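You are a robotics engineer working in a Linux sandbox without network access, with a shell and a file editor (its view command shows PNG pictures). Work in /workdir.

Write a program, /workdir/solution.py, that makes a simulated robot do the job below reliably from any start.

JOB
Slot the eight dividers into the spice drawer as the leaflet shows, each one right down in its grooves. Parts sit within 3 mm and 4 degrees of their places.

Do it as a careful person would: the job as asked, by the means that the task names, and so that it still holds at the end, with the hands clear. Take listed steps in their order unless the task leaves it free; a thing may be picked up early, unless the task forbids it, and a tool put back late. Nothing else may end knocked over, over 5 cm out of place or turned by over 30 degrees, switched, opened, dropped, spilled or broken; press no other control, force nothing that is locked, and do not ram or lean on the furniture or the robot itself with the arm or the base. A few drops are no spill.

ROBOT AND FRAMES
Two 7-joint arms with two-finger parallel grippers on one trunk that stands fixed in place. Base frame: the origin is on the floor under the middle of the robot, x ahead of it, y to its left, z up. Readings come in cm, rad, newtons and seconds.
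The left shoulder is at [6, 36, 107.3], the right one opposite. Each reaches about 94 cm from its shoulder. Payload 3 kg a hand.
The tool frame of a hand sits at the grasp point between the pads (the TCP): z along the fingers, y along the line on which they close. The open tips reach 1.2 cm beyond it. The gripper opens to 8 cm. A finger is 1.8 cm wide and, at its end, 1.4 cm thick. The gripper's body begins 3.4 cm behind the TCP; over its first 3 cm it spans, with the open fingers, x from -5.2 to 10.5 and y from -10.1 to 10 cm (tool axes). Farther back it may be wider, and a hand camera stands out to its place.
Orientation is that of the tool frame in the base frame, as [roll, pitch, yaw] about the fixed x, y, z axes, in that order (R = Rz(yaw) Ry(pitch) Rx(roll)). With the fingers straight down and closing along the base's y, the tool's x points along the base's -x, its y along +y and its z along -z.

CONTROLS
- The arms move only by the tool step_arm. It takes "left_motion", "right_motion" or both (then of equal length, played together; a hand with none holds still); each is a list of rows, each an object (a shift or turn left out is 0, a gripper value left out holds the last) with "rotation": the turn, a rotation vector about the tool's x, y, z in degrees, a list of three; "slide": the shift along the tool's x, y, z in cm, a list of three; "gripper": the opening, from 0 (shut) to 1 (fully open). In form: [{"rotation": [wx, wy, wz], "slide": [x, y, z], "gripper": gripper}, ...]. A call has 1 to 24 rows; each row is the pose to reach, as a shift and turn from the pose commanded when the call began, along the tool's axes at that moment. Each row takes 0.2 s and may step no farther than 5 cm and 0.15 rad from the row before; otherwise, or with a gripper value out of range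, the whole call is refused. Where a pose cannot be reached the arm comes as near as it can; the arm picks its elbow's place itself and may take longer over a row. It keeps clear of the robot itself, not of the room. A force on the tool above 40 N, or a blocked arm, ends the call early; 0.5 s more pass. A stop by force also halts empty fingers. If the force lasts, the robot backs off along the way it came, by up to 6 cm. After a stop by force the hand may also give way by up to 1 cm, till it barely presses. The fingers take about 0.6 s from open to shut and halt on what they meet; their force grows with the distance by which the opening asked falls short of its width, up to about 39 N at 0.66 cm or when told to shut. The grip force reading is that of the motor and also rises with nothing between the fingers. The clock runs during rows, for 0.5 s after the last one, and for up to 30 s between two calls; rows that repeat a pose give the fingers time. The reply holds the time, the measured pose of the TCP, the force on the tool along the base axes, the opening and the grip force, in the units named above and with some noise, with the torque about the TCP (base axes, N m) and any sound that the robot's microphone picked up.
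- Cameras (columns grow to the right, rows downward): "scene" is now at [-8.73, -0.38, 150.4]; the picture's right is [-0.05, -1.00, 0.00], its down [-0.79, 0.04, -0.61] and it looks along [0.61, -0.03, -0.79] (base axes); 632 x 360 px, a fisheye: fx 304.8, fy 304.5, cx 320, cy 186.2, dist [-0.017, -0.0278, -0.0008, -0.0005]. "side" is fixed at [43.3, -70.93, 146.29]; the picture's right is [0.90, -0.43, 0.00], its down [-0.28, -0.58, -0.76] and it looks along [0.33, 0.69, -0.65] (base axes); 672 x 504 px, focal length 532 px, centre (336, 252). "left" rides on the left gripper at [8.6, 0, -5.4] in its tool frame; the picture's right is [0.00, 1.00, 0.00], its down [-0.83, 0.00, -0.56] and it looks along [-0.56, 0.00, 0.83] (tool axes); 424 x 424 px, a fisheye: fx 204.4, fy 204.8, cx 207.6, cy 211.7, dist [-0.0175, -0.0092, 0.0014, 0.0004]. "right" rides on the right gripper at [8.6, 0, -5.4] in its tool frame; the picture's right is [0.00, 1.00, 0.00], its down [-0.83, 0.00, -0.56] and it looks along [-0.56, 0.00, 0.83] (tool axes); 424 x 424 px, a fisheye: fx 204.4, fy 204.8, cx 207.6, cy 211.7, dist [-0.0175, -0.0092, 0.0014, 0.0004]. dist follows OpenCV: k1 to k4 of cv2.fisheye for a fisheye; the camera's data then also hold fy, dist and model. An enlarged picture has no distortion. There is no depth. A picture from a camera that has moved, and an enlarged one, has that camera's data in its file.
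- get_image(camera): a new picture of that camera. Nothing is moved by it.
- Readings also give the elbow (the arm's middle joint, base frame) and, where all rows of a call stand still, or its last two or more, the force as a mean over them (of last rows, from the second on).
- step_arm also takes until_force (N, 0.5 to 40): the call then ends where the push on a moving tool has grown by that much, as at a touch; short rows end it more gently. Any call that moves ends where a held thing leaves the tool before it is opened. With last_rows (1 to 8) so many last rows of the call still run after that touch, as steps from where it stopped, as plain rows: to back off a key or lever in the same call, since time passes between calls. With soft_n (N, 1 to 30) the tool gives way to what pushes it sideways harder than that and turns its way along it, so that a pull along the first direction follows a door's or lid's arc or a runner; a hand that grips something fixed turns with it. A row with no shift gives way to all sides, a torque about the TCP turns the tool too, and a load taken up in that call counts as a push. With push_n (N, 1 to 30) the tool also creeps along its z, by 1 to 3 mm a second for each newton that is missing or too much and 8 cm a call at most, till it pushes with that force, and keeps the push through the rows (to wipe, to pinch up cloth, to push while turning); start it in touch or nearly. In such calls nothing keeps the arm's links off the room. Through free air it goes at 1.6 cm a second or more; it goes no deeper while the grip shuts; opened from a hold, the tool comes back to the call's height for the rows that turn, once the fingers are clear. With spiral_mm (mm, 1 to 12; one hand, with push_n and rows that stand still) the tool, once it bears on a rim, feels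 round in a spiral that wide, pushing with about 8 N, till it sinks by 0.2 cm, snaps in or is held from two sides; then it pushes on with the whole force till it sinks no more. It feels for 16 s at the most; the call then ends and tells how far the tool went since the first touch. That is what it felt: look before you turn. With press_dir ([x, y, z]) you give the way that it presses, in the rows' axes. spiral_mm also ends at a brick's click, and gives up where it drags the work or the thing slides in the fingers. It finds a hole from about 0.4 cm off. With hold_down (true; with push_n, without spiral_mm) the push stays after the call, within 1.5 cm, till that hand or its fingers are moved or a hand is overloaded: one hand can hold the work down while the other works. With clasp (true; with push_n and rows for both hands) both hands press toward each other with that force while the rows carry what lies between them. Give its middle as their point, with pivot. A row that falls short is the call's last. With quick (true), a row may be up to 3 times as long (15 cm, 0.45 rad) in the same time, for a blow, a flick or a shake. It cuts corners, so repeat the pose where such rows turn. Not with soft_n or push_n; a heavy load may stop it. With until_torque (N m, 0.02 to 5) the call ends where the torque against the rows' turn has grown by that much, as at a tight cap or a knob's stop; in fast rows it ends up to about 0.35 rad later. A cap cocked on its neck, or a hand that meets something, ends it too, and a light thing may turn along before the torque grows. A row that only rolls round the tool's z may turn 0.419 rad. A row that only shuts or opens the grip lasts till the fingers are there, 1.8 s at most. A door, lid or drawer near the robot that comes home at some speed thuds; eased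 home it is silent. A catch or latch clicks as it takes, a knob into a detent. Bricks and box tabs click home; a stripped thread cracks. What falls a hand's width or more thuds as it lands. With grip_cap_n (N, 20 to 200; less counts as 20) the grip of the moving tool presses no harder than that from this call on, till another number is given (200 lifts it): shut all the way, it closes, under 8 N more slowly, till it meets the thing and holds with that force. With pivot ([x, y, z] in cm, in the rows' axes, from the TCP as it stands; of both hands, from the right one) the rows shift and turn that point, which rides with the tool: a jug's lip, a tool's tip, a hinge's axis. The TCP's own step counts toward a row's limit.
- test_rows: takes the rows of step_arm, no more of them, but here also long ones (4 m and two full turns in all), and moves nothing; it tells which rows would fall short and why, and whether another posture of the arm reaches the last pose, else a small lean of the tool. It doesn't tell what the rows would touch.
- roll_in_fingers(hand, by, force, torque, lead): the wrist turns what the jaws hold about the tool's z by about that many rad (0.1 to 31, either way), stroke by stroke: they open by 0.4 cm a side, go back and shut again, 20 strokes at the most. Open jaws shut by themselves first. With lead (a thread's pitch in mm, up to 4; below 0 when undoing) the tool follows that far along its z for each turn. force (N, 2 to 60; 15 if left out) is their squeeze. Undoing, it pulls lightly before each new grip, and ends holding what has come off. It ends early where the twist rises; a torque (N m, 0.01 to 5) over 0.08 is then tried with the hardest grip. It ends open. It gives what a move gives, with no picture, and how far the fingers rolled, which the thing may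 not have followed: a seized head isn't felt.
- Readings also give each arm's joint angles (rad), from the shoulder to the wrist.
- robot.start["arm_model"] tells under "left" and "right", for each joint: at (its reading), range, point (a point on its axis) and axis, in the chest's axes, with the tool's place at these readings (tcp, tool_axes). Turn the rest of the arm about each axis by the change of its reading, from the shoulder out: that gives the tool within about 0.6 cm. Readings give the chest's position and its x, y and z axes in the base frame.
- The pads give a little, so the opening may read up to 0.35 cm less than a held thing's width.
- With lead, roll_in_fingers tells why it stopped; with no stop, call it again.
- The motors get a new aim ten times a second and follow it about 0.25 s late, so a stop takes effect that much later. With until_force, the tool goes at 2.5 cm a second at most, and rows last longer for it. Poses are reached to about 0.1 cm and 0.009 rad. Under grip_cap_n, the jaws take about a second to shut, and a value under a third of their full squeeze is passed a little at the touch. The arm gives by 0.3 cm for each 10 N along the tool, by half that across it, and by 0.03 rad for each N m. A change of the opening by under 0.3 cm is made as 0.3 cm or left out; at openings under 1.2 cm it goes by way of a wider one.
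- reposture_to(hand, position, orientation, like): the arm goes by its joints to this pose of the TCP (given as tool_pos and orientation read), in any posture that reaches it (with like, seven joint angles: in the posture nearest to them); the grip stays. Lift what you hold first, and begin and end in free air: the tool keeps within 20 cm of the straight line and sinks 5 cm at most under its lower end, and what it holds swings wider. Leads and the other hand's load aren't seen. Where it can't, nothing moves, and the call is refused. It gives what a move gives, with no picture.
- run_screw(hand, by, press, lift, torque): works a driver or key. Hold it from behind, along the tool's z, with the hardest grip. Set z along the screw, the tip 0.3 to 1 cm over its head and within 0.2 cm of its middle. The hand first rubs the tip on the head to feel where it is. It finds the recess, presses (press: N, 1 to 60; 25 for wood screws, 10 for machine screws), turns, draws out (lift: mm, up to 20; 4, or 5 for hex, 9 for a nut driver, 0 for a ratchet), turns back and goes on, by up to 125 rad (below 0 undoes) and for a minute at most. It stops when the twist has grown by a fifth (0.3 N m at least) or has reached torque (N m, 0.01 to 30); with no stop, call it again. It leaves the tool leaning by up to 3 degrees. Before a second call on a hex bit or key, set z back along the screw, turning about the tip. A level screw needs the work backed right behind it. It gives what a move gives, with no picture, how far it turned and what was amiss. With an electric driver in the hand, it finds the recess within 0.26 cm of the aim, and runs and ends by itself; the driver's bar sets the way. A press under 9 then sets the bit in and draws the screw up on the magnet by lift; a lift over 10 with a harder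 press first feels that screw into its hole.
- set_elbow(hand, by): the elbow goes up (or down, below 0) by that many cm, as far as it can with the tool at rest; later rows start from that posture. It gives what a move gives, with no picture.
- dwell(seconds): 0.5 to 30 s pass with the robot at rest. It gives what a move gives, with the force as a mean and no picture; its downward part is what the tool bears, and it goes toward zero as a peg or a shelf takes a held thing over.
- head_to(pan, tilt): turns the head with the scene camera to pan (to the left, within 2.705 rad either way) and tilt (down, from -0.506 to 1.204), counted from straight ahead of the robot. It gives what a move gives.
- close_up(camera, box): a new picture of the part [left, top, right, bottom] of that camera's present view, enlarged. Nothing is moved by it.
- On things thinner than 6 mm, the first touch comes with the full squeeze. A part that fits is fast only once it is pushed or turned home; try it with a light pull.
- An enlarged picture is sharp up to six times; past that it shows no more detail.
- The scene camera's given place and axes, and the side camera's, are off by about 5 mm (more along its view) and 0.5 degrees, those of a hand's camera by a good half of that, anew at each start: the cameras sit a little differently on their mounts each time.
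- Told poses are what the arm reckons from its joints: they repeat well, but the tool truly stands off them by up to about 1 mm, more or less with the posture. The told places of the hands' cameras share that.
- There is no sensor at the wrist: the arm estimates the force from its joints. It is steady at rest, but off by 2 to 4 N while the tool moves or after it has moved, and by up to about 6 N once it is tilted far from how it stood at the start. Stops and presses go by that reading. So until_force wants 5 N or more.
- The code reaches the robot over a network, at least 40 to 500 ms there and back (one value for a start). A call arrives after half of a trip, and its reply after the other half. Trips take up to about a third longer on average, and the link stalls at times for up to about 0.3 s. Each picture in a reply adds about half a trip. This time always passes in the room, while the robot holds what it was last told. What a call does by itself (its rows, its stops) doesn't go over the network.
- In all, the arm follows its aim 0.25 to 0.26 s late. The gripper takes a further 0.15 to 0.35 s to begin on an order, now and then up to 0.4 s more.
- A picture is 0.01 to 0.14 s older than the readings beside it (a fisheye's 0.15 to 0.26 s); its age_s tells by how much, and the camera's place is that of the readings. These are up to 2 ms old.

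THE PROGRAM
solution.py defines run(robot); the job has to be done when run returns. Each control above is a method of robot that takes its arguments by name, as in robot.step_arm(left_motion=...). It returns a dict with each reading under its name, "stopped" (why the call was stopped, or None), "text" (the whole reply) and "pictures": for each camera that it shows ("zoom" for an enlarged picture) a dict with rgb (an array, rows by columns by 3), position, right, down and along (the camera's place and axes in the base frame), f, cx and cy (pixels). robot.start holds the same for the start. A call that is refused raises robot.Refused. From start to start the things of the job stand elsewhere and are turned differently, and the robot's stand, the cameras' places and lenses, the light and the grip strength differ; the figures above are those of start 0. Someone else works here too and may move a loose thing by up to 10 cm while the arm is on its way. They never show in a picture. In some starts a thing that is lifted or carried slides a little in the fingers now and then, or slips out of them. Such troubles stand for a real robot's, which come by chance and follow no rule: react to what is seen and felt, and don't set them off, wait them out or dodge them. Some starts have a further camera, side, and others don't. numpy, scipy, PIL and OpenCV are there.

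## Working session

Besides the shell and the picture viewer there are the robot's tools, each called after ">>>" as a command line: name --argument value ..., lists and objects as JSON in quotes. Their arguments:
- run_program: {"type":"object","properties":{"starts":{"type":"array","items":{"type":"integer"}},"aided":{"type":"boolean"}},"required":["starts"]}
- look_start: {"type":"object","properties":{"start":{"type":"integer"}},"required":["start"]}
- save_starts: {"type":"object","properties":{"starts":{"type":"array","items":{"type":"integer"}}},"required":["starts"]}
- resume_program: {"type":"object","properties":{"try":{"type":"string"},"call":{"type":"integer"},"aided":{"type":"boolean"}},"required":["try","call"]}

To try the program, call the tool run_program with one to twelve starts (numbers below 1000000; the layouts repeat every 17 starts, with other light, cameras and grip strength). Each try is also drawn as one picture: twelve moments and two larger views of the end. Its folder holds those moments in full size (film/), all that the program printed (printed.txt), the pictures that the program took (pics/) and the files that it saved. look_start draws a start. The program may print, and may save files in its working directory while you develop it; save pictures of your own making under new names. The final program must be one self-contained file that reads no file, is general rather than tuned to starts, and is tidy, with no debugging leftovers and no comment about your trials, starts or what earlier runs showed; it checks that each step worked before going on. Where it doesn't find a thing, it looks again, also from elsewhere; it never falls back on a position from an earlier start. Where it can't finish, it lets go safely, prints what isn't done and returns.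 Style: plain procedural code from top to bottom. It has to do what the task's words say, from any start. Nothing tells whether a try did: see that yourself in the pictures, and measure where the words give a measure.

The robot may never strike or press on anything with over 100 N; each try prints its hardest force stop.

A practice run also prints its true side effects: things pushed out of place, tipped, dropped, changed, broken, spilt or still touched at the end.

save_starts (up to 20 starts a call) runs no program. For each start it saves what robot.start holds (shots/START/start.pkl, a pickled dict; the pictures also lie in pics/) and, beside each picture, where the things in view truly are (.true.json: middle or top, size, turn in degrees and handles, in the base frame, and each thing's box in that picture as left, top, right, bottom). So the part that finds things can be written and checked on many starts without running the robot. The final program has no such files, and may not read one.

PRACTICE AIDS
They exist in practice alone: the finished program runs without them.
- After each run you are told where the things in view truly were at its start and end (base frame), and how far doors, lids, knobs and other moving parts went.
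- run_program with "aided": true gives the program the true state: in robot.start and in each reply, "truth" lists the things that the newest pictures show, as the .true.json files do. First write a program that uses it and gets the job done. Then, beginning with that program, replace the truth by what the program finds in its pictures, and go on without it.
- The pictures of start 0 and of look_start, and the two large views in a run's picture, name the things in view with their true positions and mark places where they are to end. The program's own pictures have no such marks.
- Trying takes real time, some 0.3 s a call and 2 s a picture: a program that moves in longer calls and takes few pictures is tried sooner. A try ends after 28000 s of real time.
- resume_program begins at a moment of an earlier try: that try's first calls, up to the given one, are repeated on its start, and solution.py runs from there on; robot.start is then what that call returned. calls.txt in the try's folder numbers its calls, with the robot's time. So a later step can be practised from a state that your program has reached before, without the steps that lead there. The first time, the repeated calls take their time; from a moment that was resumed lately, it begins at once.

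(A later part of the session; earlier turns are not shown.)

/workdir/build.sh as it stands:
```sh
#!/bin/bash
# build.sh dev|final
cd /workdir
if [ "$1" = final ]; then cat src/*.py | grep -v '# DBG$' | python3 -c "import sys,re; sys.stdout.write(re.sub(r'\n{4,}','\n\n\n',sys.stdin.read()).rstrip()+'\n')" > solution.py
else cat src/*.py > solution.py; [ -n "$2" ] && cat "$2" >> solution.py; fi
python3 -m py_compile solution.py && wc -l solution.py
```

```bash
cd /workdir && sed -n 270,500p src/60_job.py
```

```text
    lift_clear(job, hand)
    go(job, hand, raised(start, 12), grip=0.75)
    go(job, hand, raised(start, 0.8), pace=2.5, until_force=10)
    press = {"push_n": 8, "press_dir": (-start[2, :3]).tolist()}
    move(job, hand, tool(job, hand), rest=10, **press)
    move(job, hand, raised(end, tool(job, hand)[2, 3] - end[2, 3]), pace=0.8, **press)
    part["pose"] = tool(job, hand) @ inv(start) @ part["pose"]
    lift_clear(job, hand)


def make_room(job, part):
    """Drags a loose divider into the open, or else slides the drawer away from it; tells whether either was of use."""
    way = drag_way(job, part, but(part, everything(job)))
    if way:
        drag(job, part, *way)
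        return True
    poses, efforts = drawer_slides(job)
    merits = gap(job["drawer"][0], poses, [part]).clip(None, 8) - efforts
    log('room', round(merits[efforts.argmin()], 1), round(merits.max(), 1), say(poses[merits.argmax()]))  # DBG
    if merits.max() < merits[efforts.argmin()] + 0.7:
        return False
    slide_drawer(job, poses[merits.argmax()])
    return True


def fetch(job, slot):
    """Takes a divider for this place: a fallen one if it can be had, else the one in its stand nearest the drawer."""
    for part in job["loose"][::-1]:
        pics = look_for(job, part)
        if pics and is_seated(job, part, slot):
            return regroup(job, part, job["drawer"])
        if pics and pick_up(job, part, slot, pics):
            return
        if all(abs(place(inv(job["drawer"][0]["pose"]), centre_of(part))[:2]) < (HALF_WIDE, HALF_DEEP)):
            raise Trouble(f"the {part['kind']} divider that fell into the drawer could not be taken")
        if pics and make_room(job, part):
            raise Trouble(f"there was no room round the fallen {part['kind']} divider")
    spares = [item for item in standing(job) if item["kind"] == slot[0]]
    if not spares:
        raise Trouble(f"the fallen {slot[0]} divider could not be taken")
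    part = min(spares, key=lambda item: (best_way(job, item, slot)[0] < -50, abs(item["pose"][1, 3])))
    if best_way(job, part, slot)[0] < -50:
        bring_near(job, [slot])
    take_from_stand(job, part, slot)


def hand_over(job, slot):
    """Passes a divider that is held across its height to the other hand, which takes it by its top edge."""
    giver, part, grip = (job["held"][name] for name in ("hand", "part", "grip"))
    taker, (_, then, part["pose"]) = other(giver), meeting(job, giver, grip, slot)
    use(job, giver)
    here, there = tool(job, giver), part["pose"] @ grip
    go(job, giver, frame(*(there - here)[:3, 3]) @ here, pace=3)
    go(job, giver, there, pace=3)
    go(job, taker, part["pose"] @ then @ frame(z=-16), grip=0.5)
    go(job, taker, part["pose"] @ then @ frame(z=-6), rest=2)
    pics, pose = [picture(job, hand) for hand in SIDE], tool(job, giver)
    before = part["pose"] = pose @ inv(grip)
    guesses = [(pose @ frame(pitch=sag), [(1, 0, 0, 0.3, 0.2, 0)], 0.03) for sag in (0, -20, 20)]
    share = best_fit(pics, [handle(pose), part], everything(job), LOOSE, [(pose, [], 0)] + guesses)
    turn_right_way(pics, part, FLIPS, 2.0)
    log('meeting', round(share, 2), np.round(step_between(before, part['pose']) * [1, 1, 1, 100, 100, 100], 2))  # DBG
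    note('meeting', pics=pics, scene=everything(job), group=[part])  # DBG
    if share < 0.3:
        raise Trouble("the divider in the fingers could not be made out")
    job["held"]["grip"] = inv(part["pose"]) @ pose
    if apart(part, before) > 4:
        raise Trouble("the divider had turned in the fingers")
    take(job, taker, part, then)
    let_go(job, giver)
    go(job, giver, tool(job, giver) @ frame(z=-10))
    park(job, giver)


def insert(job, slot):
    """Carries the held divider over its grooves, lowers it to the drawer's floor and lets go."""
    held, drawer, along = job["held"], job["drawer"][0], 0.0
    _, hand, _, goal = best_way(job, held["part"], slot)

    def aim(height):
        return drawer["pose"] @ goal @ frame(x=along, z=height) @ held["grip"]

    use(job, hand)
    go(job, hand, aim(9), pace=3.5, rest=2)
    look_at_work(job)
    for _ in range(4):
        go(job, hand, aim(6.4), pace=1.5)
        go(job, hand, aim(5.7), pace=1, rest=2)
        look_at_work(job)
        settle(job, hand, aim(5.7))
        press_down(job, hand, aim(3.6))
        slid = look_at_work(job)
        if step_between(tool(job, hand), aim(3.6))[2] < 0.6 and abs(slid[4]) < 0.04:
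            break
        along += 0.3 * np.sign(slid[4]) * (abs(slid[4]) > 0.02)
    else:
        raise Trouble("the divider does not enter its grooves")
    press_down(job, hand, aim(-0.3))
    log('down', say(inv(drawer['pose']) @ tool(job, hand) @ inv(job['held']['grip'])))  # DBG
    if step_between(tool(job, hand), aim(0))[2] > 0.5:
        raise Trouble("the divider stops short of the drawer's floor")
    set_grip(job, hand, 1.8)
    held["part"]["pose"] = drawer["pose"] @ goal
    regroup(job, held["part"], job["drawer"])
    lift_clear(job, hand)


# ---------------------------------------------------------------- the steps of the job

def get_bearings(job):
    """Finds the drawer, the stands and the table's edge, and measures the hands' cameras."""
    attempt(job, find, job["drawer"], [(78, 0)], 22)
    for group in job["stands"]:
        attempt(job, find, group, [(78, -33), (78, 33)], 22)
    for hand in ("right", "left"):
        attempt(job, calibrate, hand)
        attempt(job, look_over, hand, max(job["stands"], key=lambda group: group[0]["pose"][1, 3] * SIDE[hand]))
    attempt(job, find_table_edge, "left")


def bring_near(job, slots):
    """Slides the drawer until the arms reach these places in it about as well as they can."""
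    for _ in range(4):
        goal, best = drawer_spot(job, slots)
        if worst_ease(job, slots, job["drawer"][0]["pose"][None])[0] >= max(min(best - 2, 3), -20):
            return
        slide_drawer(job, goal)
    if worst_ease(job, slots, job["drawer"][0]["pose"][None])[0] < -50:
        raise Trouble("the drawer could not be brought into reach")


def put_in(job, slot):
    """Gets a divider into its place, from whatever state an earlier attempt has left, and checks it there."""
    if not job["held"] and not is_seated(job, job["drawer"][-1], slot):
        fetch(job, slot)
    if job["held"]:
        lift(job)
        if width_of(job["held"]["grip"]) == HEIGHT:
            hand_over(job, slot)
        if best_way(job, job["held"]["part"], slot)[0] < -50:
            bring_near(job, [slot])
        insert(job, slot)
    part = job["drawer"][-1]
    examine(job, part, slot)
    if not is_seated(job, part, slot):
        regroup(job, part, job["loose"])
        raise Trouble(f"a {part['kind']} divider is not right down in its grooves")


def is_seated(job, part, slot):
    off = min(apart(part, pose) for pose in seats(job["drawer"][0]["pose"], slot))
    if off < 3: log('seated', round(off, 2))  # DBG
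    return off < 0.3


def put_back(job):
    """Slides the drawer back to about where it stood."""
    drawer = job["drawer"][0]
    for _ in range(3):
        if apart(drawer, job["home"]) > 4.5:
            poses, _ = drawer_slides(job)
            slide_drawer(job, min(poses, key=lambda pose: apart(dict(drawer, pose=pose), job["home"])))
    if norm((drawer["pose"] - job["home"])[:2, 3]) > 4.5:
        raise Trouble("the drawer could not be slid back")


def set_down(job):
    """Lowers the held divider over the drawer until it rests on something, and lets go of it."""
    hand, part, grip = (job["held"][name] for name in ("hand", "part", "grip"))
    use(job, hand)
    heading = twist(job, hand, tool(job, hand))[0]
    move(job, hand, over(job, hand, job["drawer"][0]["pose"][:3, 3], 16, heading), pace=3, until_force=10)
    move(job, hand, raised(tool(job, hand), TABLE + 2 - tool(job, hand)[2, 3]), pace=1, until_force=6)
    part["pose"] = tool(job, hand) @ inv(grip)
    regroup(job, part, job["loose"])
    let_go(job, hand)
    lift_clear(job, hand)


def recover(job):
    """After a mishap: takes note of a divider that has left the fingers, frees the hands and lifts them clear. A
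    divider that is held badly is set down, to be taken afresh."""
    held, job["now"] = job["held"], job["robot"].dwell(seconds=0.5)
    if held and opening(job, held["hand"]) < THICK / 2:
        held["part"]["pose"] = tool(job, held["hand"]) @ inv(held["grip"])
        regroup(job, held["part"], job["loose"])
    for hand in free_hands(job):
        if job["now"][hand + "_finger_force"] > 5 or tool(job, hand)[2, 2] > -0.9:
            let_go(job, hand)
    for hand in SIDE:
        lift_clear(job, hand)
    if job["held"]:
        held["mishaps"] += 1
        if held["mishaps"] > 2 or abs(opening(job, held["hand"]) - width_of(held["grip"])) > 0.5:
            set_down(job)


def attempt(job, step, *details):
    """Carries out a step; after a mishap it recovers and begins the step again, up to ten times."""
    for job["mishaps"] in range(11):
        try:
            return step(job, *details)
        except (Trouble, job["robot"].Refused) as trouble:
            log('TROUBLE', trouble)  # DBG
            recover(job)
            if job["mishaps"] == 10:
                raise
            print(f"Trying again: {trouble}.")


def run(robot):
    job, to_do = begin(robot), list(LEAFLET)
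    try:
        get_bearings(job)
        job["home"] = levelled(job["drawer"][0]["pose"])
        attempt(job, bring_near, to_do)
        while to_do:
            log('=====', to_do[0], job['now']['time'])  # DBG
            attempt(job, put_in, to_do[0])
            to_do.pop(0)
        attempt(job, put_back)
        print("All eight dividers are down in their grooves.")
    except (Trouble, robot.Refused) as trouble:
        print(f"Stopped: {trouble}. Not done: {', '.join(slot[0] + ' divider' for slot in to_do) or 'drawer back'}.")
        if job["held"]:
            set_down(job)
    for hand in SIDE:
        park(job, hand)
```

```bash
cd /workdir && cat src/30_see.py
```

```text
# ---------------------------------------------------------------- seeing

def project(pic, points):
    """Columns and rows at which these points show in a picture."""
    x, y, z = np.moveaxis((points - pic["eye"][:3, 3]) @ pic["eye"][:3, :3], -1, 0)
    scale = 1 / np.maximum(z, 1e-3)
    if pic.get("model") == "fisheye":
        off = np.hypot(x, y) + 1e-9
        angle = np.arctan2(off, z)
        scale = angle * np.polyval([*pic["dist"][::-1], 1], angle ** 2) / off
    return np.stack([pic["f"] * x * scale + pic["cx"], pic.get("fy", pic["f"]) * y * scale + pic["cy"]], -1)


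def in_view(pic, points):
    pixels = project(pic, points)
    ahead = unit(points - pic["eye"][:3, 3]) @ pic["eye"][:3, 2] > (0.56 if pic.get("model") == "fisheye" else 0.3)
    return ahead & (pixels > 3).all(-1) & (pixels < np.array(pic["rgb"].shape[1::-1]) - 4).all(-1)


def colours(pic, pixels):
    pixels = pixels.astype(np.float32)
    return cv2.remap(pic["rgb"], pixels[..., 0], pixels[..., 1], cv2.INTER_LINEAR, borderMode=cv2.BORDER_REPLICATE)


def cast(things, eye, rays):
    """Distance, stuff and normal of what each ray from the eye meets first, the table top included."""
    stuff, normal = np.full(len(rays), DESK), np.tile([0.0, 0.0, 1.0], (len(rays), 1))
    with np.errstate(divide="ignore", invalid="ignore"):
        depth = np.where(rays[:, 2] < -1e-3, (TABLE - eye[2]) / rays[:, 2], 1e4)
        for item in things:
            origin = place(inv(item["pose"]), eye).astype(np.float32)
            local = (rays @ item["pose"][:3, :3]).astype(np.float32)
            low, high = (item["low"] - origin) / local, (item["high"] - origin) / local
            near = np.flatnonzero(np.minimum(low, high).max(1) < np.minimum(np.maximum(low, high).min(1), depth))
            normals = item["planes"][..., :3].transpose(1, 0, 2)
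            facing = normals @ local[near].T
            reach = (item["planes"][..., 3].T - normals @ origin)[..., None] / facing
            entries = np.where(facing < 0, reach, -np.inf)
            entry = entries.max(0)
            entry[(entry < 0) | (entry >= np.where(facing >= 0, reach, np.inf).min(0))] = np.inf
            ray = np.flatnonzero(entry.min(0) < depth[near])
            first = entry[:, ray].argmin(0)
            face = entries[:, first, ray].argmax(0)
            depth[near[ray]], stuff[near[ray]] = entry[first, ray], item["faces"][first, face]
            normal[near[ray]] = normals[face, first] @ item["pose"][:3, :3].T
    return depth, stuff, normal


def tone_of(stuff, normal):
    level = np.where(stuff == BAMBOO, normal[:, 2].clip(0), normal[:, 2] > 0.85)[:, None]
    return (TONE[stuff, 0] * (1 - level) + TONE[stuff, 1] * level) / TONE_SPREAD


def outline(pic, group, scene):
    """Points on those edges of the group that the picture should show, with the change of tone across each."""
    eye = pic["eye"][:3, 3]
    edges = np.concatenate([place(item["pose"], item["edges"]) for item in group])
    run, sight = edges[:, 1] - edges[:, 0], edges.mean(1) - eye
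    span = norm(np.cross(run, sight), axis=1) / (sight ** 2).sum(1) * pic["f"]
    count = np.where(span > 2.5, np.minimum(np.ceil(span / 6), 5 * norm(run, axis=1) + 3), 0).astype(int)
    edge = np.repeat(np.arange(len(edges)), count)
    share = (np.concatenate([np.arange(n) for n in count]) + 0.5) / count[edge]
    points = edges[edge, 0] + share[:, None] * run[edge]
    keep = np.intersect1d(np.flatnonzero(in_view(pic, points)), np.unique(points.round(2), True, axis=0)[1])
    points, along, length = points[keep], unit(run[edge[keep]]), norm(run[edge[keep]], axis=1)
    across, distance = unit(np.cross(along, points - eye)), norm(points - eye, axis=1)
    pixel = project(pic, points)
    lengthwise = unit(project(pic, points + 0.01 * along) - pixel)
    crosswise = (project(pic, points + 0.01 * across) - pixel) / 0.01
    crosswise -= lengthwise * (crosswise * lengthwise).sum(1, keepdims=True)
    size = 1 / np.maximum(norm(crosswise, axis=1), 1e-3)
    hits = [cast(scene + pic["hands"], eye, unit(points + by * size[:, None] * across - eye))
            for by in (-0.02, 0.02, -1.5, 1.5)]
    gap = np.minimum(hits[0][0], hits[1][0]) - distance
    keep = abs(gap) < 0.05
    for depth, stuff, _ in hits[2:]:
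        keep &= (stuff != HAND) | (depth > distance)
    for (depth, stuff, normal), (other_depth, other_stuff, other_normal) in (hits[:2], hits[2:]):
        keep &= (stuff != other_stuff) | ((normal * other_normal).sum(1) < 0.9) | (abs(depth - other_depth) > 1)
    marks = {"point": points, "across": across, "size": size, "pixel": pixel, "lengthwise": lengthwise,
             "crosswise": unit(crosswise), "change": tone_of(*hits[3][1:]) - tone_of(*hits[2][1:]),
             "worth": np.where(length < 0.7, 3, 1), "either": (hits[2][1] == BAMBOO) & (hits[3][1] == BAMBOO)}
    return {name: values[keep] for name, values in marks.items()}


def scan(pic, marks, reach):
    """Across each edge point, every half pixel: the slope of the colour, and its part that is as expected."""
    steps = np.arange(-2 * reach, 2 * reach + 1) / 2
    line = marks["pixel"][:, None] + steps[:, None] * marks["crosswise"][:, None]
    strip = np.mean([colours(pic, line + by * marks["lengthwise"][:, None]) for by in range(-2, 3)], axis=0)
    slope = 2 * gaussian_filter1d(strip, 1.6, axis=1, order=1, mode="nearest")
    tones = slope / (gaussian_filter1d(strip, 2, axis=1, mode="nearest") + 8) @ TO_TONE / TONE_SPREAD
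    expected = (tones * unit(marks["change"])[:, None]).sum(2)
    return steps, norm(slope, axis=2), np.where(marks["either"][:, None], abs(tones[..., 0]), expected)


def find_edges(pic, marks, reach):
    """Adds to the marks how far off (cm) the nearest fitting edge in the picture lies, and how much it counts."""
    steps, slope, expected = scan(pic, marks, reach + 2)
    clear = norm(marks["change"], axis=1)
    peak = (slope >= np.roll(slope, 1, 1)) & (slope > np.roll(slope, -1, 1)) & (abs(steps) <= reach) & (slope > 2.5)
    peak &= (expected > 0.04) | (clear[:, None] < 1.2)
    merit = peak * np.minimum(slope, 25) * np.exp(-1.5 * (steps / reach) ** 2)
    best = merit.argmax(1).clip(1, len(steps) - 2)
    before, at, after = (slope[np.arange(len(best)), best + by] for by in (-1, 0, 1))
    marks["off"] = (steps[best] + 0.25 * (before - after) / np.minimum(before - 2 * at + after, -1e-6)) * marks["size"]
    marks["weight"] = peak.any(1) * np.minimum(at / 12, 1) * np.clip(clear, 0.5, 1)
    return marks


def leverage(marks, pose):
    """How far each edge point moves across its edge for a shift along, or a turn about, the axes of a pose."""
    turning = np.cross(marks["point"] - pose[:3, 3], marks["across"])
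    return np.hstack([marks["across"] @ pose[:3, :3], turning @ pose[:3, :3]])


def outlines(pics, group, scene):
    pairs = [(pic, outline(pic, group, scene)) for pic in pics]
    return [(pic, marks) for pic, marks in pairs if len(marks["size"])]


def sweep(pics, group, scene, ranges, slack=0.0):
    """Moves the group, within these ranges along and about its axes, to where most of its edges are met."""
    free = np.flatnonzero(ranges)
    ticks = np.array(list(itertools.product(np.linspace(-1, 1, 17), repeat=len(free))), np.float32)
    grid, votes = ticks * np.asarray(ranges, np.float32)[free], np.zeros(len(ticks))
    for pic, marks in outlines(pics, group, scene):
        lever = (leverage(marks, group[0]["pose"])[:, free] / marks["size"][:, None]).astype(np.float32)
        farthest = abs(lever) @ grid[-1]
        reach = int(min(farthest.max(), 160)) + 6
        steps, _, expected = scan(pic, marks, reach)
        weights = norm(marks["change"], axis=1).clip(0, 2) * marks["worth"]
        for row, arm, blur, weight in zip(expected, lever, farthest / 16 + slack / marks["size"], weights):
            row = gaussian_filter1d(maximum_filter1d(np.tanh(row / 0.3).clip(-0.2, 1), 1 + 2 * int(blur)), 1 + blur)
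            votes += weight * np.interp(grid @ arm, steps, row - row.mean(), 0, 0)
    step = np.zeros(6)
    step[free] = grid[np.argmax(votes - 0.01 * np.ptp(votes) * (ticks ** 2).sum(1))]
    move_together(group, group[0]["pose"] @ nudge(step))


def solve(lever, off, spread, weight, strayed, play):
    """The step that best removes the offsets, heeding no outliers, for a thing that has strayed from its anchor."""
    lever, off, step = lever / spread[:, None], off / spread, np.zeros(len(play))
    for width in (6, 3, 2, 1.5, 1.5):
        trust = weight / (1 + ((off - lever @ step) / width) ** 2) / 6
        step = np.linalg.solve(lever.T * trust @ lever + np.diag(play ** -2.0),
                               lever.T * trust @ off - strayed / play ** 2)
    return step


def joined(all_marks):
    """Offsets, their spreads and their weights, of several pictures in one row."""
    off, size, weight = (np.concatenate([m[name] for m in all_marks]) for name in ("off", "size", "weight"))
    return off, np.hypot(0.5 * size, 0.008), weight


def support(pics, group, scene):
    """The share of the group's clear edges that the pictures show just where they are expected."""
    met = clear = 0
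    for pic, marks in outlines(pics, group, scene):
        marks = find_edges(pic, marks, 2)
        counts = norm(marks["change"], axis=1) > 1.5
        met += (counts & (marks["weight"] > 0) & (abs(marks["off"]) < np.hypot(marks["size"], 0.02))).sum()
        clear += counts.sum()
    return met / (clear + 5)


def fit(pics, group, scene, play, anchor=None, reaches=(5, 3, 2, 2)):
    """Moves the group onto the edges in the pictures, staying near the anchor pose; returns its support."""
    anchor = group[0]["pose"] if anchor is None else anchor
    for reach in reaches:
        found = [find_edges(pic, marks, reach) for pic, marks in outlines(pics, group, scene)]
        if not found:
            return 0.0
        pose = group[0]["pose"]
        lever = np.vstack([leverage(marks, pose) for marks in found])
        move_together(group, pose @ nudge(solve(lever, *joined(found), step_between(anchor, pose), play)))
    return support(pics, group, scene)


def agreement(pics, group, scene):
    """How closely the pictures show the edges of the group, from 0 to 1, with the short ones counting more."""
    found = [find_edges(pic, marks, 4) for pic, marks in outlines(pics, group, scene)]
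    if not found:
        return 0.0
    off, spread, weight = joined(found)
    worth = np.concatenate([marks["worth"] for marks in found])
    return (worth * weight * np.exp(-0.5 * (off / spread) ** 2 / worth)).sum() / worth.sum()


def best_fit(pics, group, scene, play, guesses):
    """Fits the group from each guess: a pose, the sweeps from there and a handicap. It is left at the best."""
    tried = []
    for pose, sweeps, handicap in guesses:
        move_together(group, pose)
        for ranges in sweeps:
            sweep(pics, group, scene, ranges)
        fit(pics, group, scene, play)
        tried.append((agreement(pics, group, scene) - handicap, group[0]["pose"]))
    move_together(group, max(tried, key=lambda trial: trial[0])[1])
    log('   tried', np.round([t[0] for t in tried], 2))  # DBG
    return support(pics, group, scene)


def fit_held(pics, part, scene):
    """Moves a divider onto its edges in the pictures of the hand that holds it; returns its support."""
    group = [handle(pics[0]["tool"]), part]
    sweep(pics, group, scene, (0, 0.35, 0, 0, 0, 0.012))
    pose, near, far = group[0]["pose"], (0.4, 0, 0.2, 0, 0.03, 0), (1.4, 0, 0.8, 0, 0.14, 0)
    return best_fit(pics, group, scene, IN_FINGERS, [(pose, [], 0), (pose, [near], 0.03), (pose, [far, near], 0.06)])


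def turn_right_way(pics, part, flips, handicap=0.0):
    """Turns a divider's pose by that one of the flips after which the pictures show its slots best."""
    depth = -HEIGHT / 2 + (0.5 if part["kind"] == "long" else -0.5)
    spots = np.array([[[x + aside, 0, depth] for aside in (-0.9, 0, 0.9)] for x in SLOTS[part["kind"]]])
    poses, contrasts = [part["pose"] @ flip for flip in flips], []
    for pose in poses:
        contrast = 0.0
        for pic in pics:
            points = place(pose, spots + [0, THICK / 2 * np.sign(place(inv(pose), pic["eye"][:3, 3])[1]), 0])
            tones = plan_tones(pic, points)
            contrast += (norm(tones[:, ::2] - tones[:, 1:2], axis=2).min(1) * in_view(pic, points).all(1)).mean()
        contrasts.append(contrast - handicap * bool(contrasts))
    log('   flips', np.round(contrasts, 1))  # DBG
    part["pose"] = poses[np.argmax(contrasts)]


def plan_grid(x_range, y_range, z, cell):
    x, y = np.meshgrid(np.arange(*x_range, cell), np.arange(*y_range, cell), indexing="ij")
    return np.dstack([x, y, np.full(x.shape, z)])


def plan_tones(pic, grid):
    """The tones that the picture shows at the points of a grid."""
    return np.log(colours(pic, project(pic, grid)) + 8) @ TO_TONE / TONE_SPREAD


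def candidates(pic, group, middle, within, yaws):
    """The likeliest poses of a group near a spot on the table, by matching how it would look from above."""
    cell, half, z, eye = 0.5, norm(group[0]["high"][:2]) + 2, TABLE + TOP, pic["eye"][:3, 3]
    centre = middle - (middle - eye[:2]) * TOP / 2 / (eye[2] - TABLE)
    grid, patch = (plan_grid(*(centre + np.array([[-size], [size]])).T, z, cell) for size in (half + within, half))
    seen = cv2.GaussianBlur(plan_tones(pic, grid).astype(np.float32), (0, 0), 1.0)
    rays, found = unit(patch.reshape(-1, 3) - eye), []
    for yaw in yaws:
        move_together(group, frame(*middle, TABLE, yaw))
        _, stuff, normal = cast(group, eye, rays)
        model = cv2.GaussianBlur(tone_of(stuff, normal).reshape(patch.shape).astype(np.float32), (0, 0), 1.0)
        mask = cv2.dilate((stuff != DESK).reshape(patch.shape[:2]).astype(np.float32), np.ones((7, 7)))
        likeness = np.nan_to_num(cv2.matchTemplate(seen, model, cv2.TM_CCOEFF_NORMED, mask=mask), posinf=0)
        _, score, _, (col, row) = cv2.minMaxLoc(likeness)
        found.append((score, frame(*(middle + grid[row, col, :2] - patch[0, 0, :2]), TABLE, yaw)))
    return sorted(found, key=lambda pair: -pair[0])


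def search(pic, group, others, spots, within):
    """Looks for a group round these spots, apart from the others, and leaves it at the best pose; returns its support."""
    tried = []
    for spot in spots:
        _, rough = candidates(pic, group, np.array(spot), within, range(0, 360, 10))[0]
        taken = any(norm((rough - other["pose"])[:2, 3]) < 8 for other in others)
        for score, pose in candidates(pic, group, rough[:2, 3], 4, range(0, 360, 6))[:4]:
            move_together(group, pose)
            sweep([pic], group, group + others, (2, 2, 0, 0, 0, 0.08))
            share = fit([pic], group, group + others, ROUGHLY_ON_TABLE) - taken
            tried.append((share + score, share, group[0]["pose"]))
    _, share, pose = max(tried, key=lambda trial: trial[0])
    move_together(group, pose)
    return share


def table_edge(pic, before):
    """Where along x the table's front edge runs: the strongest step from the floor's tone to a warmer one."""
    x, y = pic["eye"][:2, 3]
    grid = plan_grid((x - 16, before), (y - 15, y + 15), TABLE, 0.25)
    tones = np.where(in_view(pic, grid)[..., None], plan_tones(pic, grid), np.nan)
    slope = gaussian_filter1d(tones, 2, axis=0, order=1, mode="nearest")
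    step = np.median(np.nan_to_num(slope[..., 1]), axis=1)
    return grid[step.argmax(), 0, 0], step.max()


def heights(scene, edge, grid):
    """How high the known things, on a table with this front edge, stand at the points of a grid."""
    eye = grid.mean((0, 1)) + [0, 0, 2000]
    rays = unit(grid.reshape(-1, 3) - eye)
    chart = (eye[2] + cast(scene, eye, rays)[0] * rays[:, 2]).reshape(grid.shape[:2]).astype(np.float32)
    chart[(grid[..., 0] < edge - 1.5) & (chart < TABLE + 0.1)] = 0
    return chart


def read_off(chart, grid, points):
    """The values that a chart over a grid has under these points."""
    index = np.rint((points[..., :2] - grid[0, 0, :2]) / (grid[1, 0, 0] - grid[0, 0, 0])).astype(int)
    return chart[index[..., 0].clip(0, len(grid) - 1), index[..., 1].clip(0, grid.shape[1] - 1)]


def stray_bamboo(pic, scene, grid):
    """Along the rays through a grid: how much the picture speaks for a further divider, and from what height on."""
    eye = pic["eye"][:3, 3]
    rays = unit(grid.reshape(-1, 3) - eye)
    depth, stuff, normal = cast(scene + pic["hands"], eye, rays)
    stuff, level = stuff.reshape(grid.shape[:2]), normal[:, 2].reshape(grid.shape[:2]) > 0.85
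    light, warm, green = cv2.GaussianBlur(plan_tones(pic, grid) * TONE_SPREAD, (0, 0), 1).transpose(2, 0, 1)
    seen = in_view(pic, grid) & (stuff != HAND)
    desk = seen & (stuff == DESK) & (warm > np.percentile(warm[seen], 40))
    light, green = light - np.median(light[desk]), green - np.median(green[desk])
    bamboo = np.clip((green + 0.03 * light.clip(0, 0.5) - 0.028) / 0.015, -1, 1)
    known = cv2.dilate(np.isin(stuff, (BAMBOO, SLOT, GREEN)).astype(np.uint8), np.ones((3, 3))) > 0
    worth = np.where(known, 0.1 + 0.5 * (light > 0.2) * ~level, 1)
    gain = seen * np.where(bamboo > 0, bamboo * worth, bamboo)
    return gain.astype(np.float32), (eye[2] + depth * rays[:, 2]).reshape(stuff.shape)


def stray_score(views, grid, ground, part, centres, turns):
    """How much stray bamboo a divider covers in all views at each of these places, low down and clear of the ground."""
    half = LENGTH[part["kind"]] / 2 - 0.3
    lattice = np.array([[x, 0, z] for x in np.linspace(-half, half, 12) for z in (-2.2, 0, 2.2)])
    points = centres[:, None] + lattice @ turns.transpose(0, 2, 1)
    score = -2.0 * (points[..., 2] < read_off(ground, grid, points)).mean(1)
    score -= np.interp(centres[:, 2] - TABLE, (-5, 0, 8.5, 20), (2, 0, 0.2, 6))
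    for eye, gain, behind in views:
        through = eye + (points - eye) * (grid[0, 0, 2] - eye[2]) / (points[..., 2:] - eye[2])
        area = abs(np.cross(through[:, -3] - through[:, 0], through[:, 2] - through[:, 0])[:, 2])
        shown = points[..., 2] > read_off(behind, grid, through) - 0.3
        score += (read_off(gain, grid, through) * shown).mean(1) * (area / 2 / half + THICK) / HEIGHT / len(views)
    return score


def stray_pose(views, grid, ground, part, roll, spot, chance):
    """A pose near a spot at which a divider explains the stray bamboo, by a random search that narrows down."""
    half = LENGTH[part["kind"]] / 2
    centres = chance.normal(spot, [1 + half / 4, 1 + half / 4, 2], (4000, 3))
    turns = Rotation.from_euler("xyz", chance.normal([roll, 0, 0], [15, 200 / half, 999], (4000, 3)), degrees=True)
    for spread in np.geomspace(2, 0.1, 14):
        blurred = [(eye, cv2.GaussianBlur(gain, (0, 0), 1.5 * spread), behind) for eye, gain, behind in views]
        best = np.repeat(np.argsort(-stray_score(blurred, grid, ground, part, centres, turns.as_matrix()))[:40], 20)
        steps = chance.normal(0, spread / 2, (len(best), 6)) * [1, 1, 1, 1 / 3, 1 / half, 1 / half]
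        centres, turns = centres[best] + steps[:, :3], turns[best] * Rotation.from_rotvec(steps[:, 3:])
    return nudge(np.append(centres[0], turns[0].as_rotvec())) @ frame(z=HEIGHT / 2)


def fit_loose(pics, part, scene, edge, chance):
    """Finds how a divider lies that has fallen near its last pose; returns how well edges and colours bear it out."""
    last, tried = part["pose"][:2, 3], []
    grid = plan_grid(*(last + np.array([[-36], [36]])).T, TABLE + 3, 0.25)
    views = [(pic["eye"][:3, 3], *stray_bamboo(pic, scene, grid)) for pic in pics]
    ground = cv2.erode(heights(scene, edge, grid), np.ones((3, 3)))
    likely = cv2.GaussianBlur(np.mean([gain.clip(0.1) - 0.099 for _, gain, _ in views], axis=0), (0, 0), 8)
    likely = (likely * np.exp(-(norm(grid[..., :2] - last, axis=2) / 16) ** 2)).ravel() ** 2
    spots = chance.choice(grid.reshape(-1, 3), 16, p=likely / likely.sum())
    poses = [stray_pose(views, grid, ground, part, roll, spot, chance) for roll, spot in zip((0, 45, 90, 135) * 4, spots)]
    for _ in range(2):
        for part["pose"] in poses:
            fit(pics, [part], scene + [part], LOOSE, reaches=(6, 4, 3, 2))
            turn_right_way(pics, part, FLIPS)
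            fit(pics, [part], scene + [part], LOOSE, reaches=(4, 3, 2, 2))
            score = stray_score(views, grid, ground, part, centre_of(part)[None], part["pose"][None, :3, :3])[0]
            score -= any(norm(centre_of(part) - centre_of(item)) < 1 for item in scene if item["kind"] == part["kind"])
            tried.append((agreement(pics, [part], scene + [part]) + score, part["pose"]))
        tried.sort(key=lambda trial: -trial[0])
        poses = [pose @ frame(x=by * LENGTH[part["kind"]] / 6) for _, pose in tried[:3] for by in (-1, 0, 1)]
    part["pose"] = tried[0][1]
    return tried[0][0]
```

```bash
cd /workdir && cp -r src dev/src_v4 && ./build.sh dev dev/tail_drop.py && cat dev/drops.py
```

```text
1549 solution.py
import sys,glob,re
for f in sorted(sum([glob.glob(f'/workdir/runs/{a}*/log.txt') for a in sys.argv[1:]],[])):
    print('==',f.split('/')[-2]); line=''; seen=set()
    for l in open(f):
        l=l.strip().replace('np.float64','').replace('np.int64','')
        if l.startswith('====='):
            if '|' in line: print('  ',line)
            line=l.split("'")[1]; seen=set(); continue
        if l.startswith('DROPPED'): t='D'+' '.join(l.split()[2:4])
        elif l.startswith('loose'):
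            m=re.match(r'loose \w+ ([\d.]+) \((\S+) (\S+) (\S+) .*\[\(\[([^\]]*)\], (\S+), (\d+)',l)
            t='L%s'%m[1] if m else l[:30]
            if m and m[5] not in seen: seen.add(m[5]); t+=' [%s y%s t%s]'%(m[5],m[6],m[7])
        elif l.startswith('pick_up_way'): t='W'+','.join(l.split()[1:3])
        elif l.startswith('room'): t='R'+','.join(l.split()[1:3])
        elif l.startswith('drag_way'): t='G'+','.join(l.split()[-3:])
        elif l.startswith('unwind'): t='UNWIND'
        elif l.startswith('closer'): t='c'+l.split()[1]
        elif l.startswith('meeting'): t='m'+l.split()[1]
        elif l.startswith('TROUBLE'):
            if 'injected' in l: continue
            t='!'+' '.join(l.split()[-3:])
        elif l.startswith('seated'): t='S'+l.split()[1]
        elif l.startswith(('Stopped','All','Traceback')): t='| '+l[:30]
        else: continue
        if t[0] in 'D!': t='| '+t
        line+=' '+t
    print('  ',line[:900])
```

>>> run_program --starts '[1,4,5,6,9,10,11,12]' --aided true

```text
start 1: the program ran to its end; ended at 1579 s after 841 calls; force stops 0; side effects: none; picture: runs/023_start1/film.png
truly, at the start (base frame, cm): spice drawer middle [79.3, 7.4, 77.4], turned -93.0 degrees; long divider middle [81.3, 45.6, 77.4], turned 2.0 degrees; long divider middle [81.6, 36.6, 77.4], turned 2.0 degrees; cross divider middle [71.7, -22.9, 77.4], turned 32.0 degrees; cross divider middle [74.2, -26.7, 77.4], turned 32.0 degrees; cross divider middle [76.6, -30.5, 77.4], turned 32.0 degrees; cross divider middle [79.0, -34.3, 77.4], turned 32.0 degrees; short divider middle [81.4, 41.1, 77.4], turned 2.0 degrees; short divider middle [81.7, 32.1, 77.4], turned 2.0 degrees; strip stand middle [75.4, -28.6, 75.2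], turned -58.0 degrees; strip stand middle [81.5, 38.8, 75.2], turned -88.0 degrees
truly, at the end (base frame, cm): spice drawer middle [78.4, 7.6, 77.4], turned -93.0 degrees; long divider middle [84.1, 7.3, 77.3], turned -93.0 degrees; long divider middle [76.5, 7.7, 77.3], turned -93.0 degrees; cross divider middle [80.8, 18.7, 77.3], turned -2.0 degrees; cross divider middle [80.5, 13.1, 77.3], turned -3.0 degrees; cross divider middle [80.3, 7.5, 77.3], turned -3.0 degrees; cross divider middle [79.8, -3.7, 77.3], turned 177.0 degrees; short divider middle [73.2, 2.3, 77.3], turned 178.0 degrees; short divider middle [86.9, 1.6, 77.3], turned -3.0 degrees; strip stand middle [75.6, -29.9, 75.2], turned -57.0 degrees

start 4: the program ran to its end; ended at 583 s after 214 calls; force stops 0; side effects: none; picture: runs/023_start4/film.png
truly, at the start (base frame, cm): spice drawer middle [74.0, 3.4, 77.4], turned -87.0 degrees; long divider middle [85.2, 42.3, 77.4], turned 3.0 degrees; long divider middle [85.7, 33.3, 77.4], turned 3.0 degrees; cross divider middle [82.6, -28.0, 77.4], turned 24.0 degrees; cross divider middle [84.5, -32.1, 77.4], turned 24.0 degrees; cross divider middle [86.3, -36.2, 77.4], turned 24.0 degrees; cross divider middle [88.1, -40.3, 77.4], turned 24.0 degrees; short divider middle [85.4, 37.8, 77.4], turned 3.0 degrees; short divider middle [85.9, 28.8, 77.4], turned 3.0 degrees; strip stand middle [85.4, -34.1, 75.2], turned -66.0 degrees; strip stand middle [85.5, 35.6, 75.2], turned -87.0 degrees
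truly, at the end (base frame, cm): spice drawer middle [66.9, -6.2, 77.4], turned -86.0 degrees; long divider middle [80.5, 23.9, 75.6], turned -19.0 degrees; long divider middle [65.0, -6.3, 77.3], turned -87.0 degrees; cross divider middle [82.6, -28.0, 77.4], turned 24.0 degrees; cross divider middle [84.5, -32.1, 77.4], turned 24.0 degrees; cross divider middle [86.3, -36.2, 77.4], turned 24.0 degrees; cross divider middle [88.1, -40.3, 77.4], turned 24.0 degrees; short divider middle [85.4, 37.8, 77.4], turned 3.0 degrees; short divider middle [86.0, 28.8, 77.4], turned 3.0 degrees

start 5: the program ran to its end; ended at 876 s after 498 calls; force stops 0; side effects: none; picture: runs/023_start5/film.png
truly, at the start (base frame, cm): spice drawer middle [75.6, 6.7, 77.4], turned -93.0 degrees; long divider middle [76.4, 45.9, 77.4], turned 15.0 degrees; long divider middle [78.8, 37.3, 77.4], turned 15.0 degrees; cross divider middle [85.5, -21.0, 77.4], turned -15.0 degrees; cross divider middle [84.4, -25.4, 77.4], turned -15.0 degrees; cross divider middle [83.3, -29.7, 77.4], turned -15.0 degrees; cross divider middle [82.1, -34.1, 77.4], turned -15.0 degrees; short divider middle [77.6, 41.6, 77.4], turned 15.0 degrees; short divider middle [79.9, 32.9, 77.4], turned 15.0 degrees; strip stand middle [78.2, 39.4, 75.2], turned -75.0 degrees
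truly, at the end (base frame, cm): spice drawer middle [73.9, 6.7, 77.4], turned -93.0 degrees; long divider middle [79.6, 6.4, 77.3], turned 87.0 degrees; long divider middle [72.0, 6.8, 77.3], turned -93.0 degrees; cross divider middle [76.4, 17.8, 77.3], turned -3.0 degrees; cross divider middle [76.1, 12.2, 77.3], turned -3.0 degrees; cross divider middle [75.8, 6.6, 77.3], turned 177.0 degrees; cross divider middle [75.2, -4.6, 77.3], turned -3.0 degrees; short divider middle [68.7, 1.4, 77.3], turned 177.0 degrees; short divider middle [82.4, 0.7, 77.3], turned -3.0 degrees; strip stand middle [78.2, 39.4, 75.2], turned -75.0 degrees

start 6: the program ran to its end; ended at 1099 s after 593 calls; force stops 0; side effects: none; picture: runs/023_start6/film.png
truly, at the start (base frame, cm): spice drawer middle [84.4, 1.6, 77.4], turned -80.0 degrees; long divider middle [80.8, 40.7, 77.4], turned -2.0 degrees; long divider middle [80.5, 31.7, 77.4], turned -2.0 degrees; cross divider middle [77.7, -25.7, 77.4], turned 9.0 degrees; cross divider middle [78.4, -30.2, 77.4], turned 9.0 degrees; cross divider middle [79.0, -34.6, 77.4], turned 9.0 degrees; cross divider middle [79.7, -39.1, 77.4], turned 9.0 degrees; short divider middle [80.6, 36.2, 77.4], turned -2.0 degrees; short divider middle [80.3, 27.2, 77.4], turned -2.0 degrees; strip stand middle [80.6, 34.0, 75.2], turned -92.0 degrees; strip stand middle [78.7, -32.4, 75.2], turned -81.0 degrees
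truly, at the end (base frame, cm): spice drawer middle [75.0, -2.7, 77.8], turned -144.0 degrees; long divider middle [78.3, -7.4, 77.9], turned -144.0 degrees; long divider middle [73.9, -1.1, 77.6], turned -144.0 degrees; cross divider middle [85.2, 2.3, 77.8], turned -54.0 degrees; cross divider middle [80.6, -1.0, 77.8], turned -54.0 degrees; cross divider middle [76.1, -4.2, 77.8], turned -54.0 degrees; cross divider middle [67.0, -10.8, 77.8], turned -54.0 degrees; short divider middle [80.6, 36.0, 77.4], turned -2.0 degrees; short divider middle [72.4, -5.6, 81.6], turned -54.0 degrees; strip stand middle [78.7, -32.3, 75.2], turned -81.0 degrees

start 9: the program ran to its end; ended at 1250 s after 571 calls; force stops 1, the hardest at 40 N; side effects: none; picture: runs/023_start9/film.png
truly, at the start (base frame, cm): spice drawer middle [77.7, 6.3, 77.4], turned -100.0 degrees; long divider middle [80.2, 50.6, 77.4], turned -1.0 degrees; long divider middle [79.9, 41.6, 77.4], turned -1.0 degrees; cross divider middle [78.4, -24.0, 77.4], turned -8.0 degrees; cross divider middle [77.8, -28.5, 77.4], turned -8.0 degrees; cross divider middle [77.2, -32.9, 77.4], turned -8.0 degrees; cross divider middle [76.5, -37.4, 77.4], turned -8.0 degrees; short divider middle [80.1, 46.1, 77.4], turned -1.0 degrees; short divider middle [79.8, 37.1, 77.4], turned -1.0 degrees; strip stand middle [80.0, 43.9, 75.2], turned -91.0 degrees; strip stand middle [77.5, -30.7, 75.2], turned -98.0 degrees
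truly, at the end (base frame, cm): spice drawer middle [76.4, 6.2, 77.4], turned -100.0 degrees; long divider middle [82.0, 5.2, 77.3], turned -100.0 degrees; long divider middle [74.5, 6.6, 77.3], turned -100.0 degrees; cross divider middle [80.3, 16.9, 77.3], turned -11.0 degrees; cross divider middle [79.3, 11.4, 77.3], turned -10.0 degrees; cross divider middle [78.3, 5.9, 77.3], turned 170.0 degrees; cross divider middle [76.3, -5.2, 77.3], turned -11.0 degrees; short divider middle [70.5, 1.6, 77.3], turned 170.0 degrees; short divider middle [84.0, -0.9, 77.3], turned -11.0 degrees; strip stand middle [80.2, 45.2, 75.2], turned -90.0 degrees; strip stand middle [77.5, -30.8, 75.2], turned -98.0 degrees

start 10: the program ran to its end; ended at 1012 s after 539 calls; force stops 0; side effects: none; picture: runs/023_start10/film.png
truly, at the start (base frame, cm): spice drawer middle [77.4, 3.8, 77.4], turned -86.0 degrees; long divider middle [76.8, 45.2, 77.4], turned 21.0 degrees; long divider middle [80.0, 36.8, 77.4], turned 21.0 degrees; cross divider middle [84.7, -27.6, 77.4], turned 0.0 degrees; cross divider middle [84.7, -32.1, 77.4], turned 0.0 degrees; cross divider middle [84.7, -36.6, 77.4], turned 0.0 degrees; cross divider middle [84.7, -41.1, 77.4], turned 0.0 degrees; short divider middle [78.4, 41.0, 77.4], turned 21.0 degrees; short divider middle [81.6, 32.6, 77.4], turned 21.0 degrees; strip stand middle [79.2, 38.9, 75.2], turned -69.0 degrees
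truly, at the end (base frame, cm): spice drawer middle [75.6, 3.7, 77.4], turned -86.0 degrees; long divider middle [81.3, 4.1, 77.3], turned 94.0 degrees; long divider middle [73.7, 3.6, 77.3], turned -86.0 degrees; cross divider middle [76.7, 15.0, 77.3], turned 4.0 degrees; cross divider middle [77.1, 9.5, 77.3], turned 4.0 degrees; cross divider middle [77.5, 3.9, 77.3], turned 4.0 degrees; cross divider middle [78.2, -7.3, 77.3], turned -176.0 degrees; short divider middle [71.0, -2.1, 77.3], turned -176.0 degrees; short divider middle [84.7, -1.3, 77.3], turned 3.0 degrees; strip stand middle [79.2, 38.9, 75.2], turned -69.0 degrees

start 11: the program ran to its end; ended at 1606 s after 659 calls; force stops 0; side effects: none; picture: runs/023_start11/film.png
truly, at the start (base frame, cm): spice drawer middle [74.5, -1.4, 77.4], turned -96.0 degrees; long divider middle [76.1, 40.5, 77.4], turned 12.0 degrees; long divider middle [78.0, 31.7, 77.4], turned 12.0 degrees; cross divider middle [69.4, -34.3, 77.4], turned 25.0 degrees; cross divider middle [71.3, -38.4, 77.4], turned 25.0 degrees; cross divider middle [73.2, -42.5, 77.4], turned 25.0 degrees; cross divider middle [75.2, -46.5, 77.4], turned 25.0 degrees; short divider middle [77.0, 36.1, 77.4], turned 12.0 degrees; short divider middle [79.0, 27.3, 77.4], turned 12.0 degrees; strip stand middle [72.3, -40.4, 75.2], turned -65.0 degrees
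truly, at the end (base frame, cm): spice drawer middle [61.1, -7.4, 77.4], turned -91.0 degrees; long divider middle [66.8, -7.5, 77.3], turned -91.0 degrees; long divider middle [59.2, -7.3, 77.3], turned 89.0 degrees; cross divider middle [63.2, 3.8, 77.3], turned 179.0 degrees; cross divider middle [63.1, -1.8, 77.3], turned -1.0 degrees; cross divider middle [63.0, -7.4, 77.3], turned 179.0 degrees; cross divider middle [62.7, -18.6, 77.3], turned 179.0 degrees; short divider middle [69.8, -13.2, 77.3], turned -1.0 degrees; short divider middle [85.6, 22.5, 74.3], turned -166.0 degrees; strip stand middle [72.3, -40.5, 75.2], turned -65.0 degrees; strip stand middle [77.5, 34.1, 75.2], turned -78.0 degrees

start 12: the program ran to its end; ended at 796 s after 393 calls; force stops 0; side effects: none; picture: runs/023_start12/film.png
truly, at the start (base frame, cm): spice drawer middle [79.7, 10.9, 77.4], turned -91.0 degrees; long divider middle [81.7, 49.0, 77.4], turned 11.0 degrees; long divider middle [83.5, 40.1, 77.4], turned 11.0 degrees; cross divider middle [82.3, -16.5, 77.4], turned -22.0 degrees; cross divider middle [80.7, -20.7, 77.4], turned -22.0 degrees; cross divider middle [79.0, -24.9, 77.4], turned -22.0 degrees; cross divider middle [77.3, -29.1, 77.4], turned -22.0 degrees; short divider middle [82.6, 44.6, 77.4], turned 11.0 degrees; short divider middle [84.3, 35.7, 77.4], turned 11.0 degrees; strip stand middle [83.0, 42.4, 75.2], turned -79.0 degrees
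truly, at the end (base frame, cm): spice drawer middle [66.2, 9.9, 77.4], turned -85.0 degrees; long divider middle [71.9, 10.4, 77.3], turned -85.0 degrees; long divider middle [64.3, 9.7, 77.3], turned -85.0 degrees; cross divider middle [67.2, 21.2, 77.3], turned 4.0 degrees; cross divider middle [67.6, 15.6, 77.3], turned 5.0 degrees; cross divider middle [68.1, 10.1, 77.3], turned 4.0 degrees; cross divider middle [69.0, -1.1, 77.3], turned 4.0 degrees; short divider middle [75.4, 5.0, 77.3], turned 5.0 degrees; short divider middle [89.8, 28.8, 74.3], turned 180.0 degrees
```

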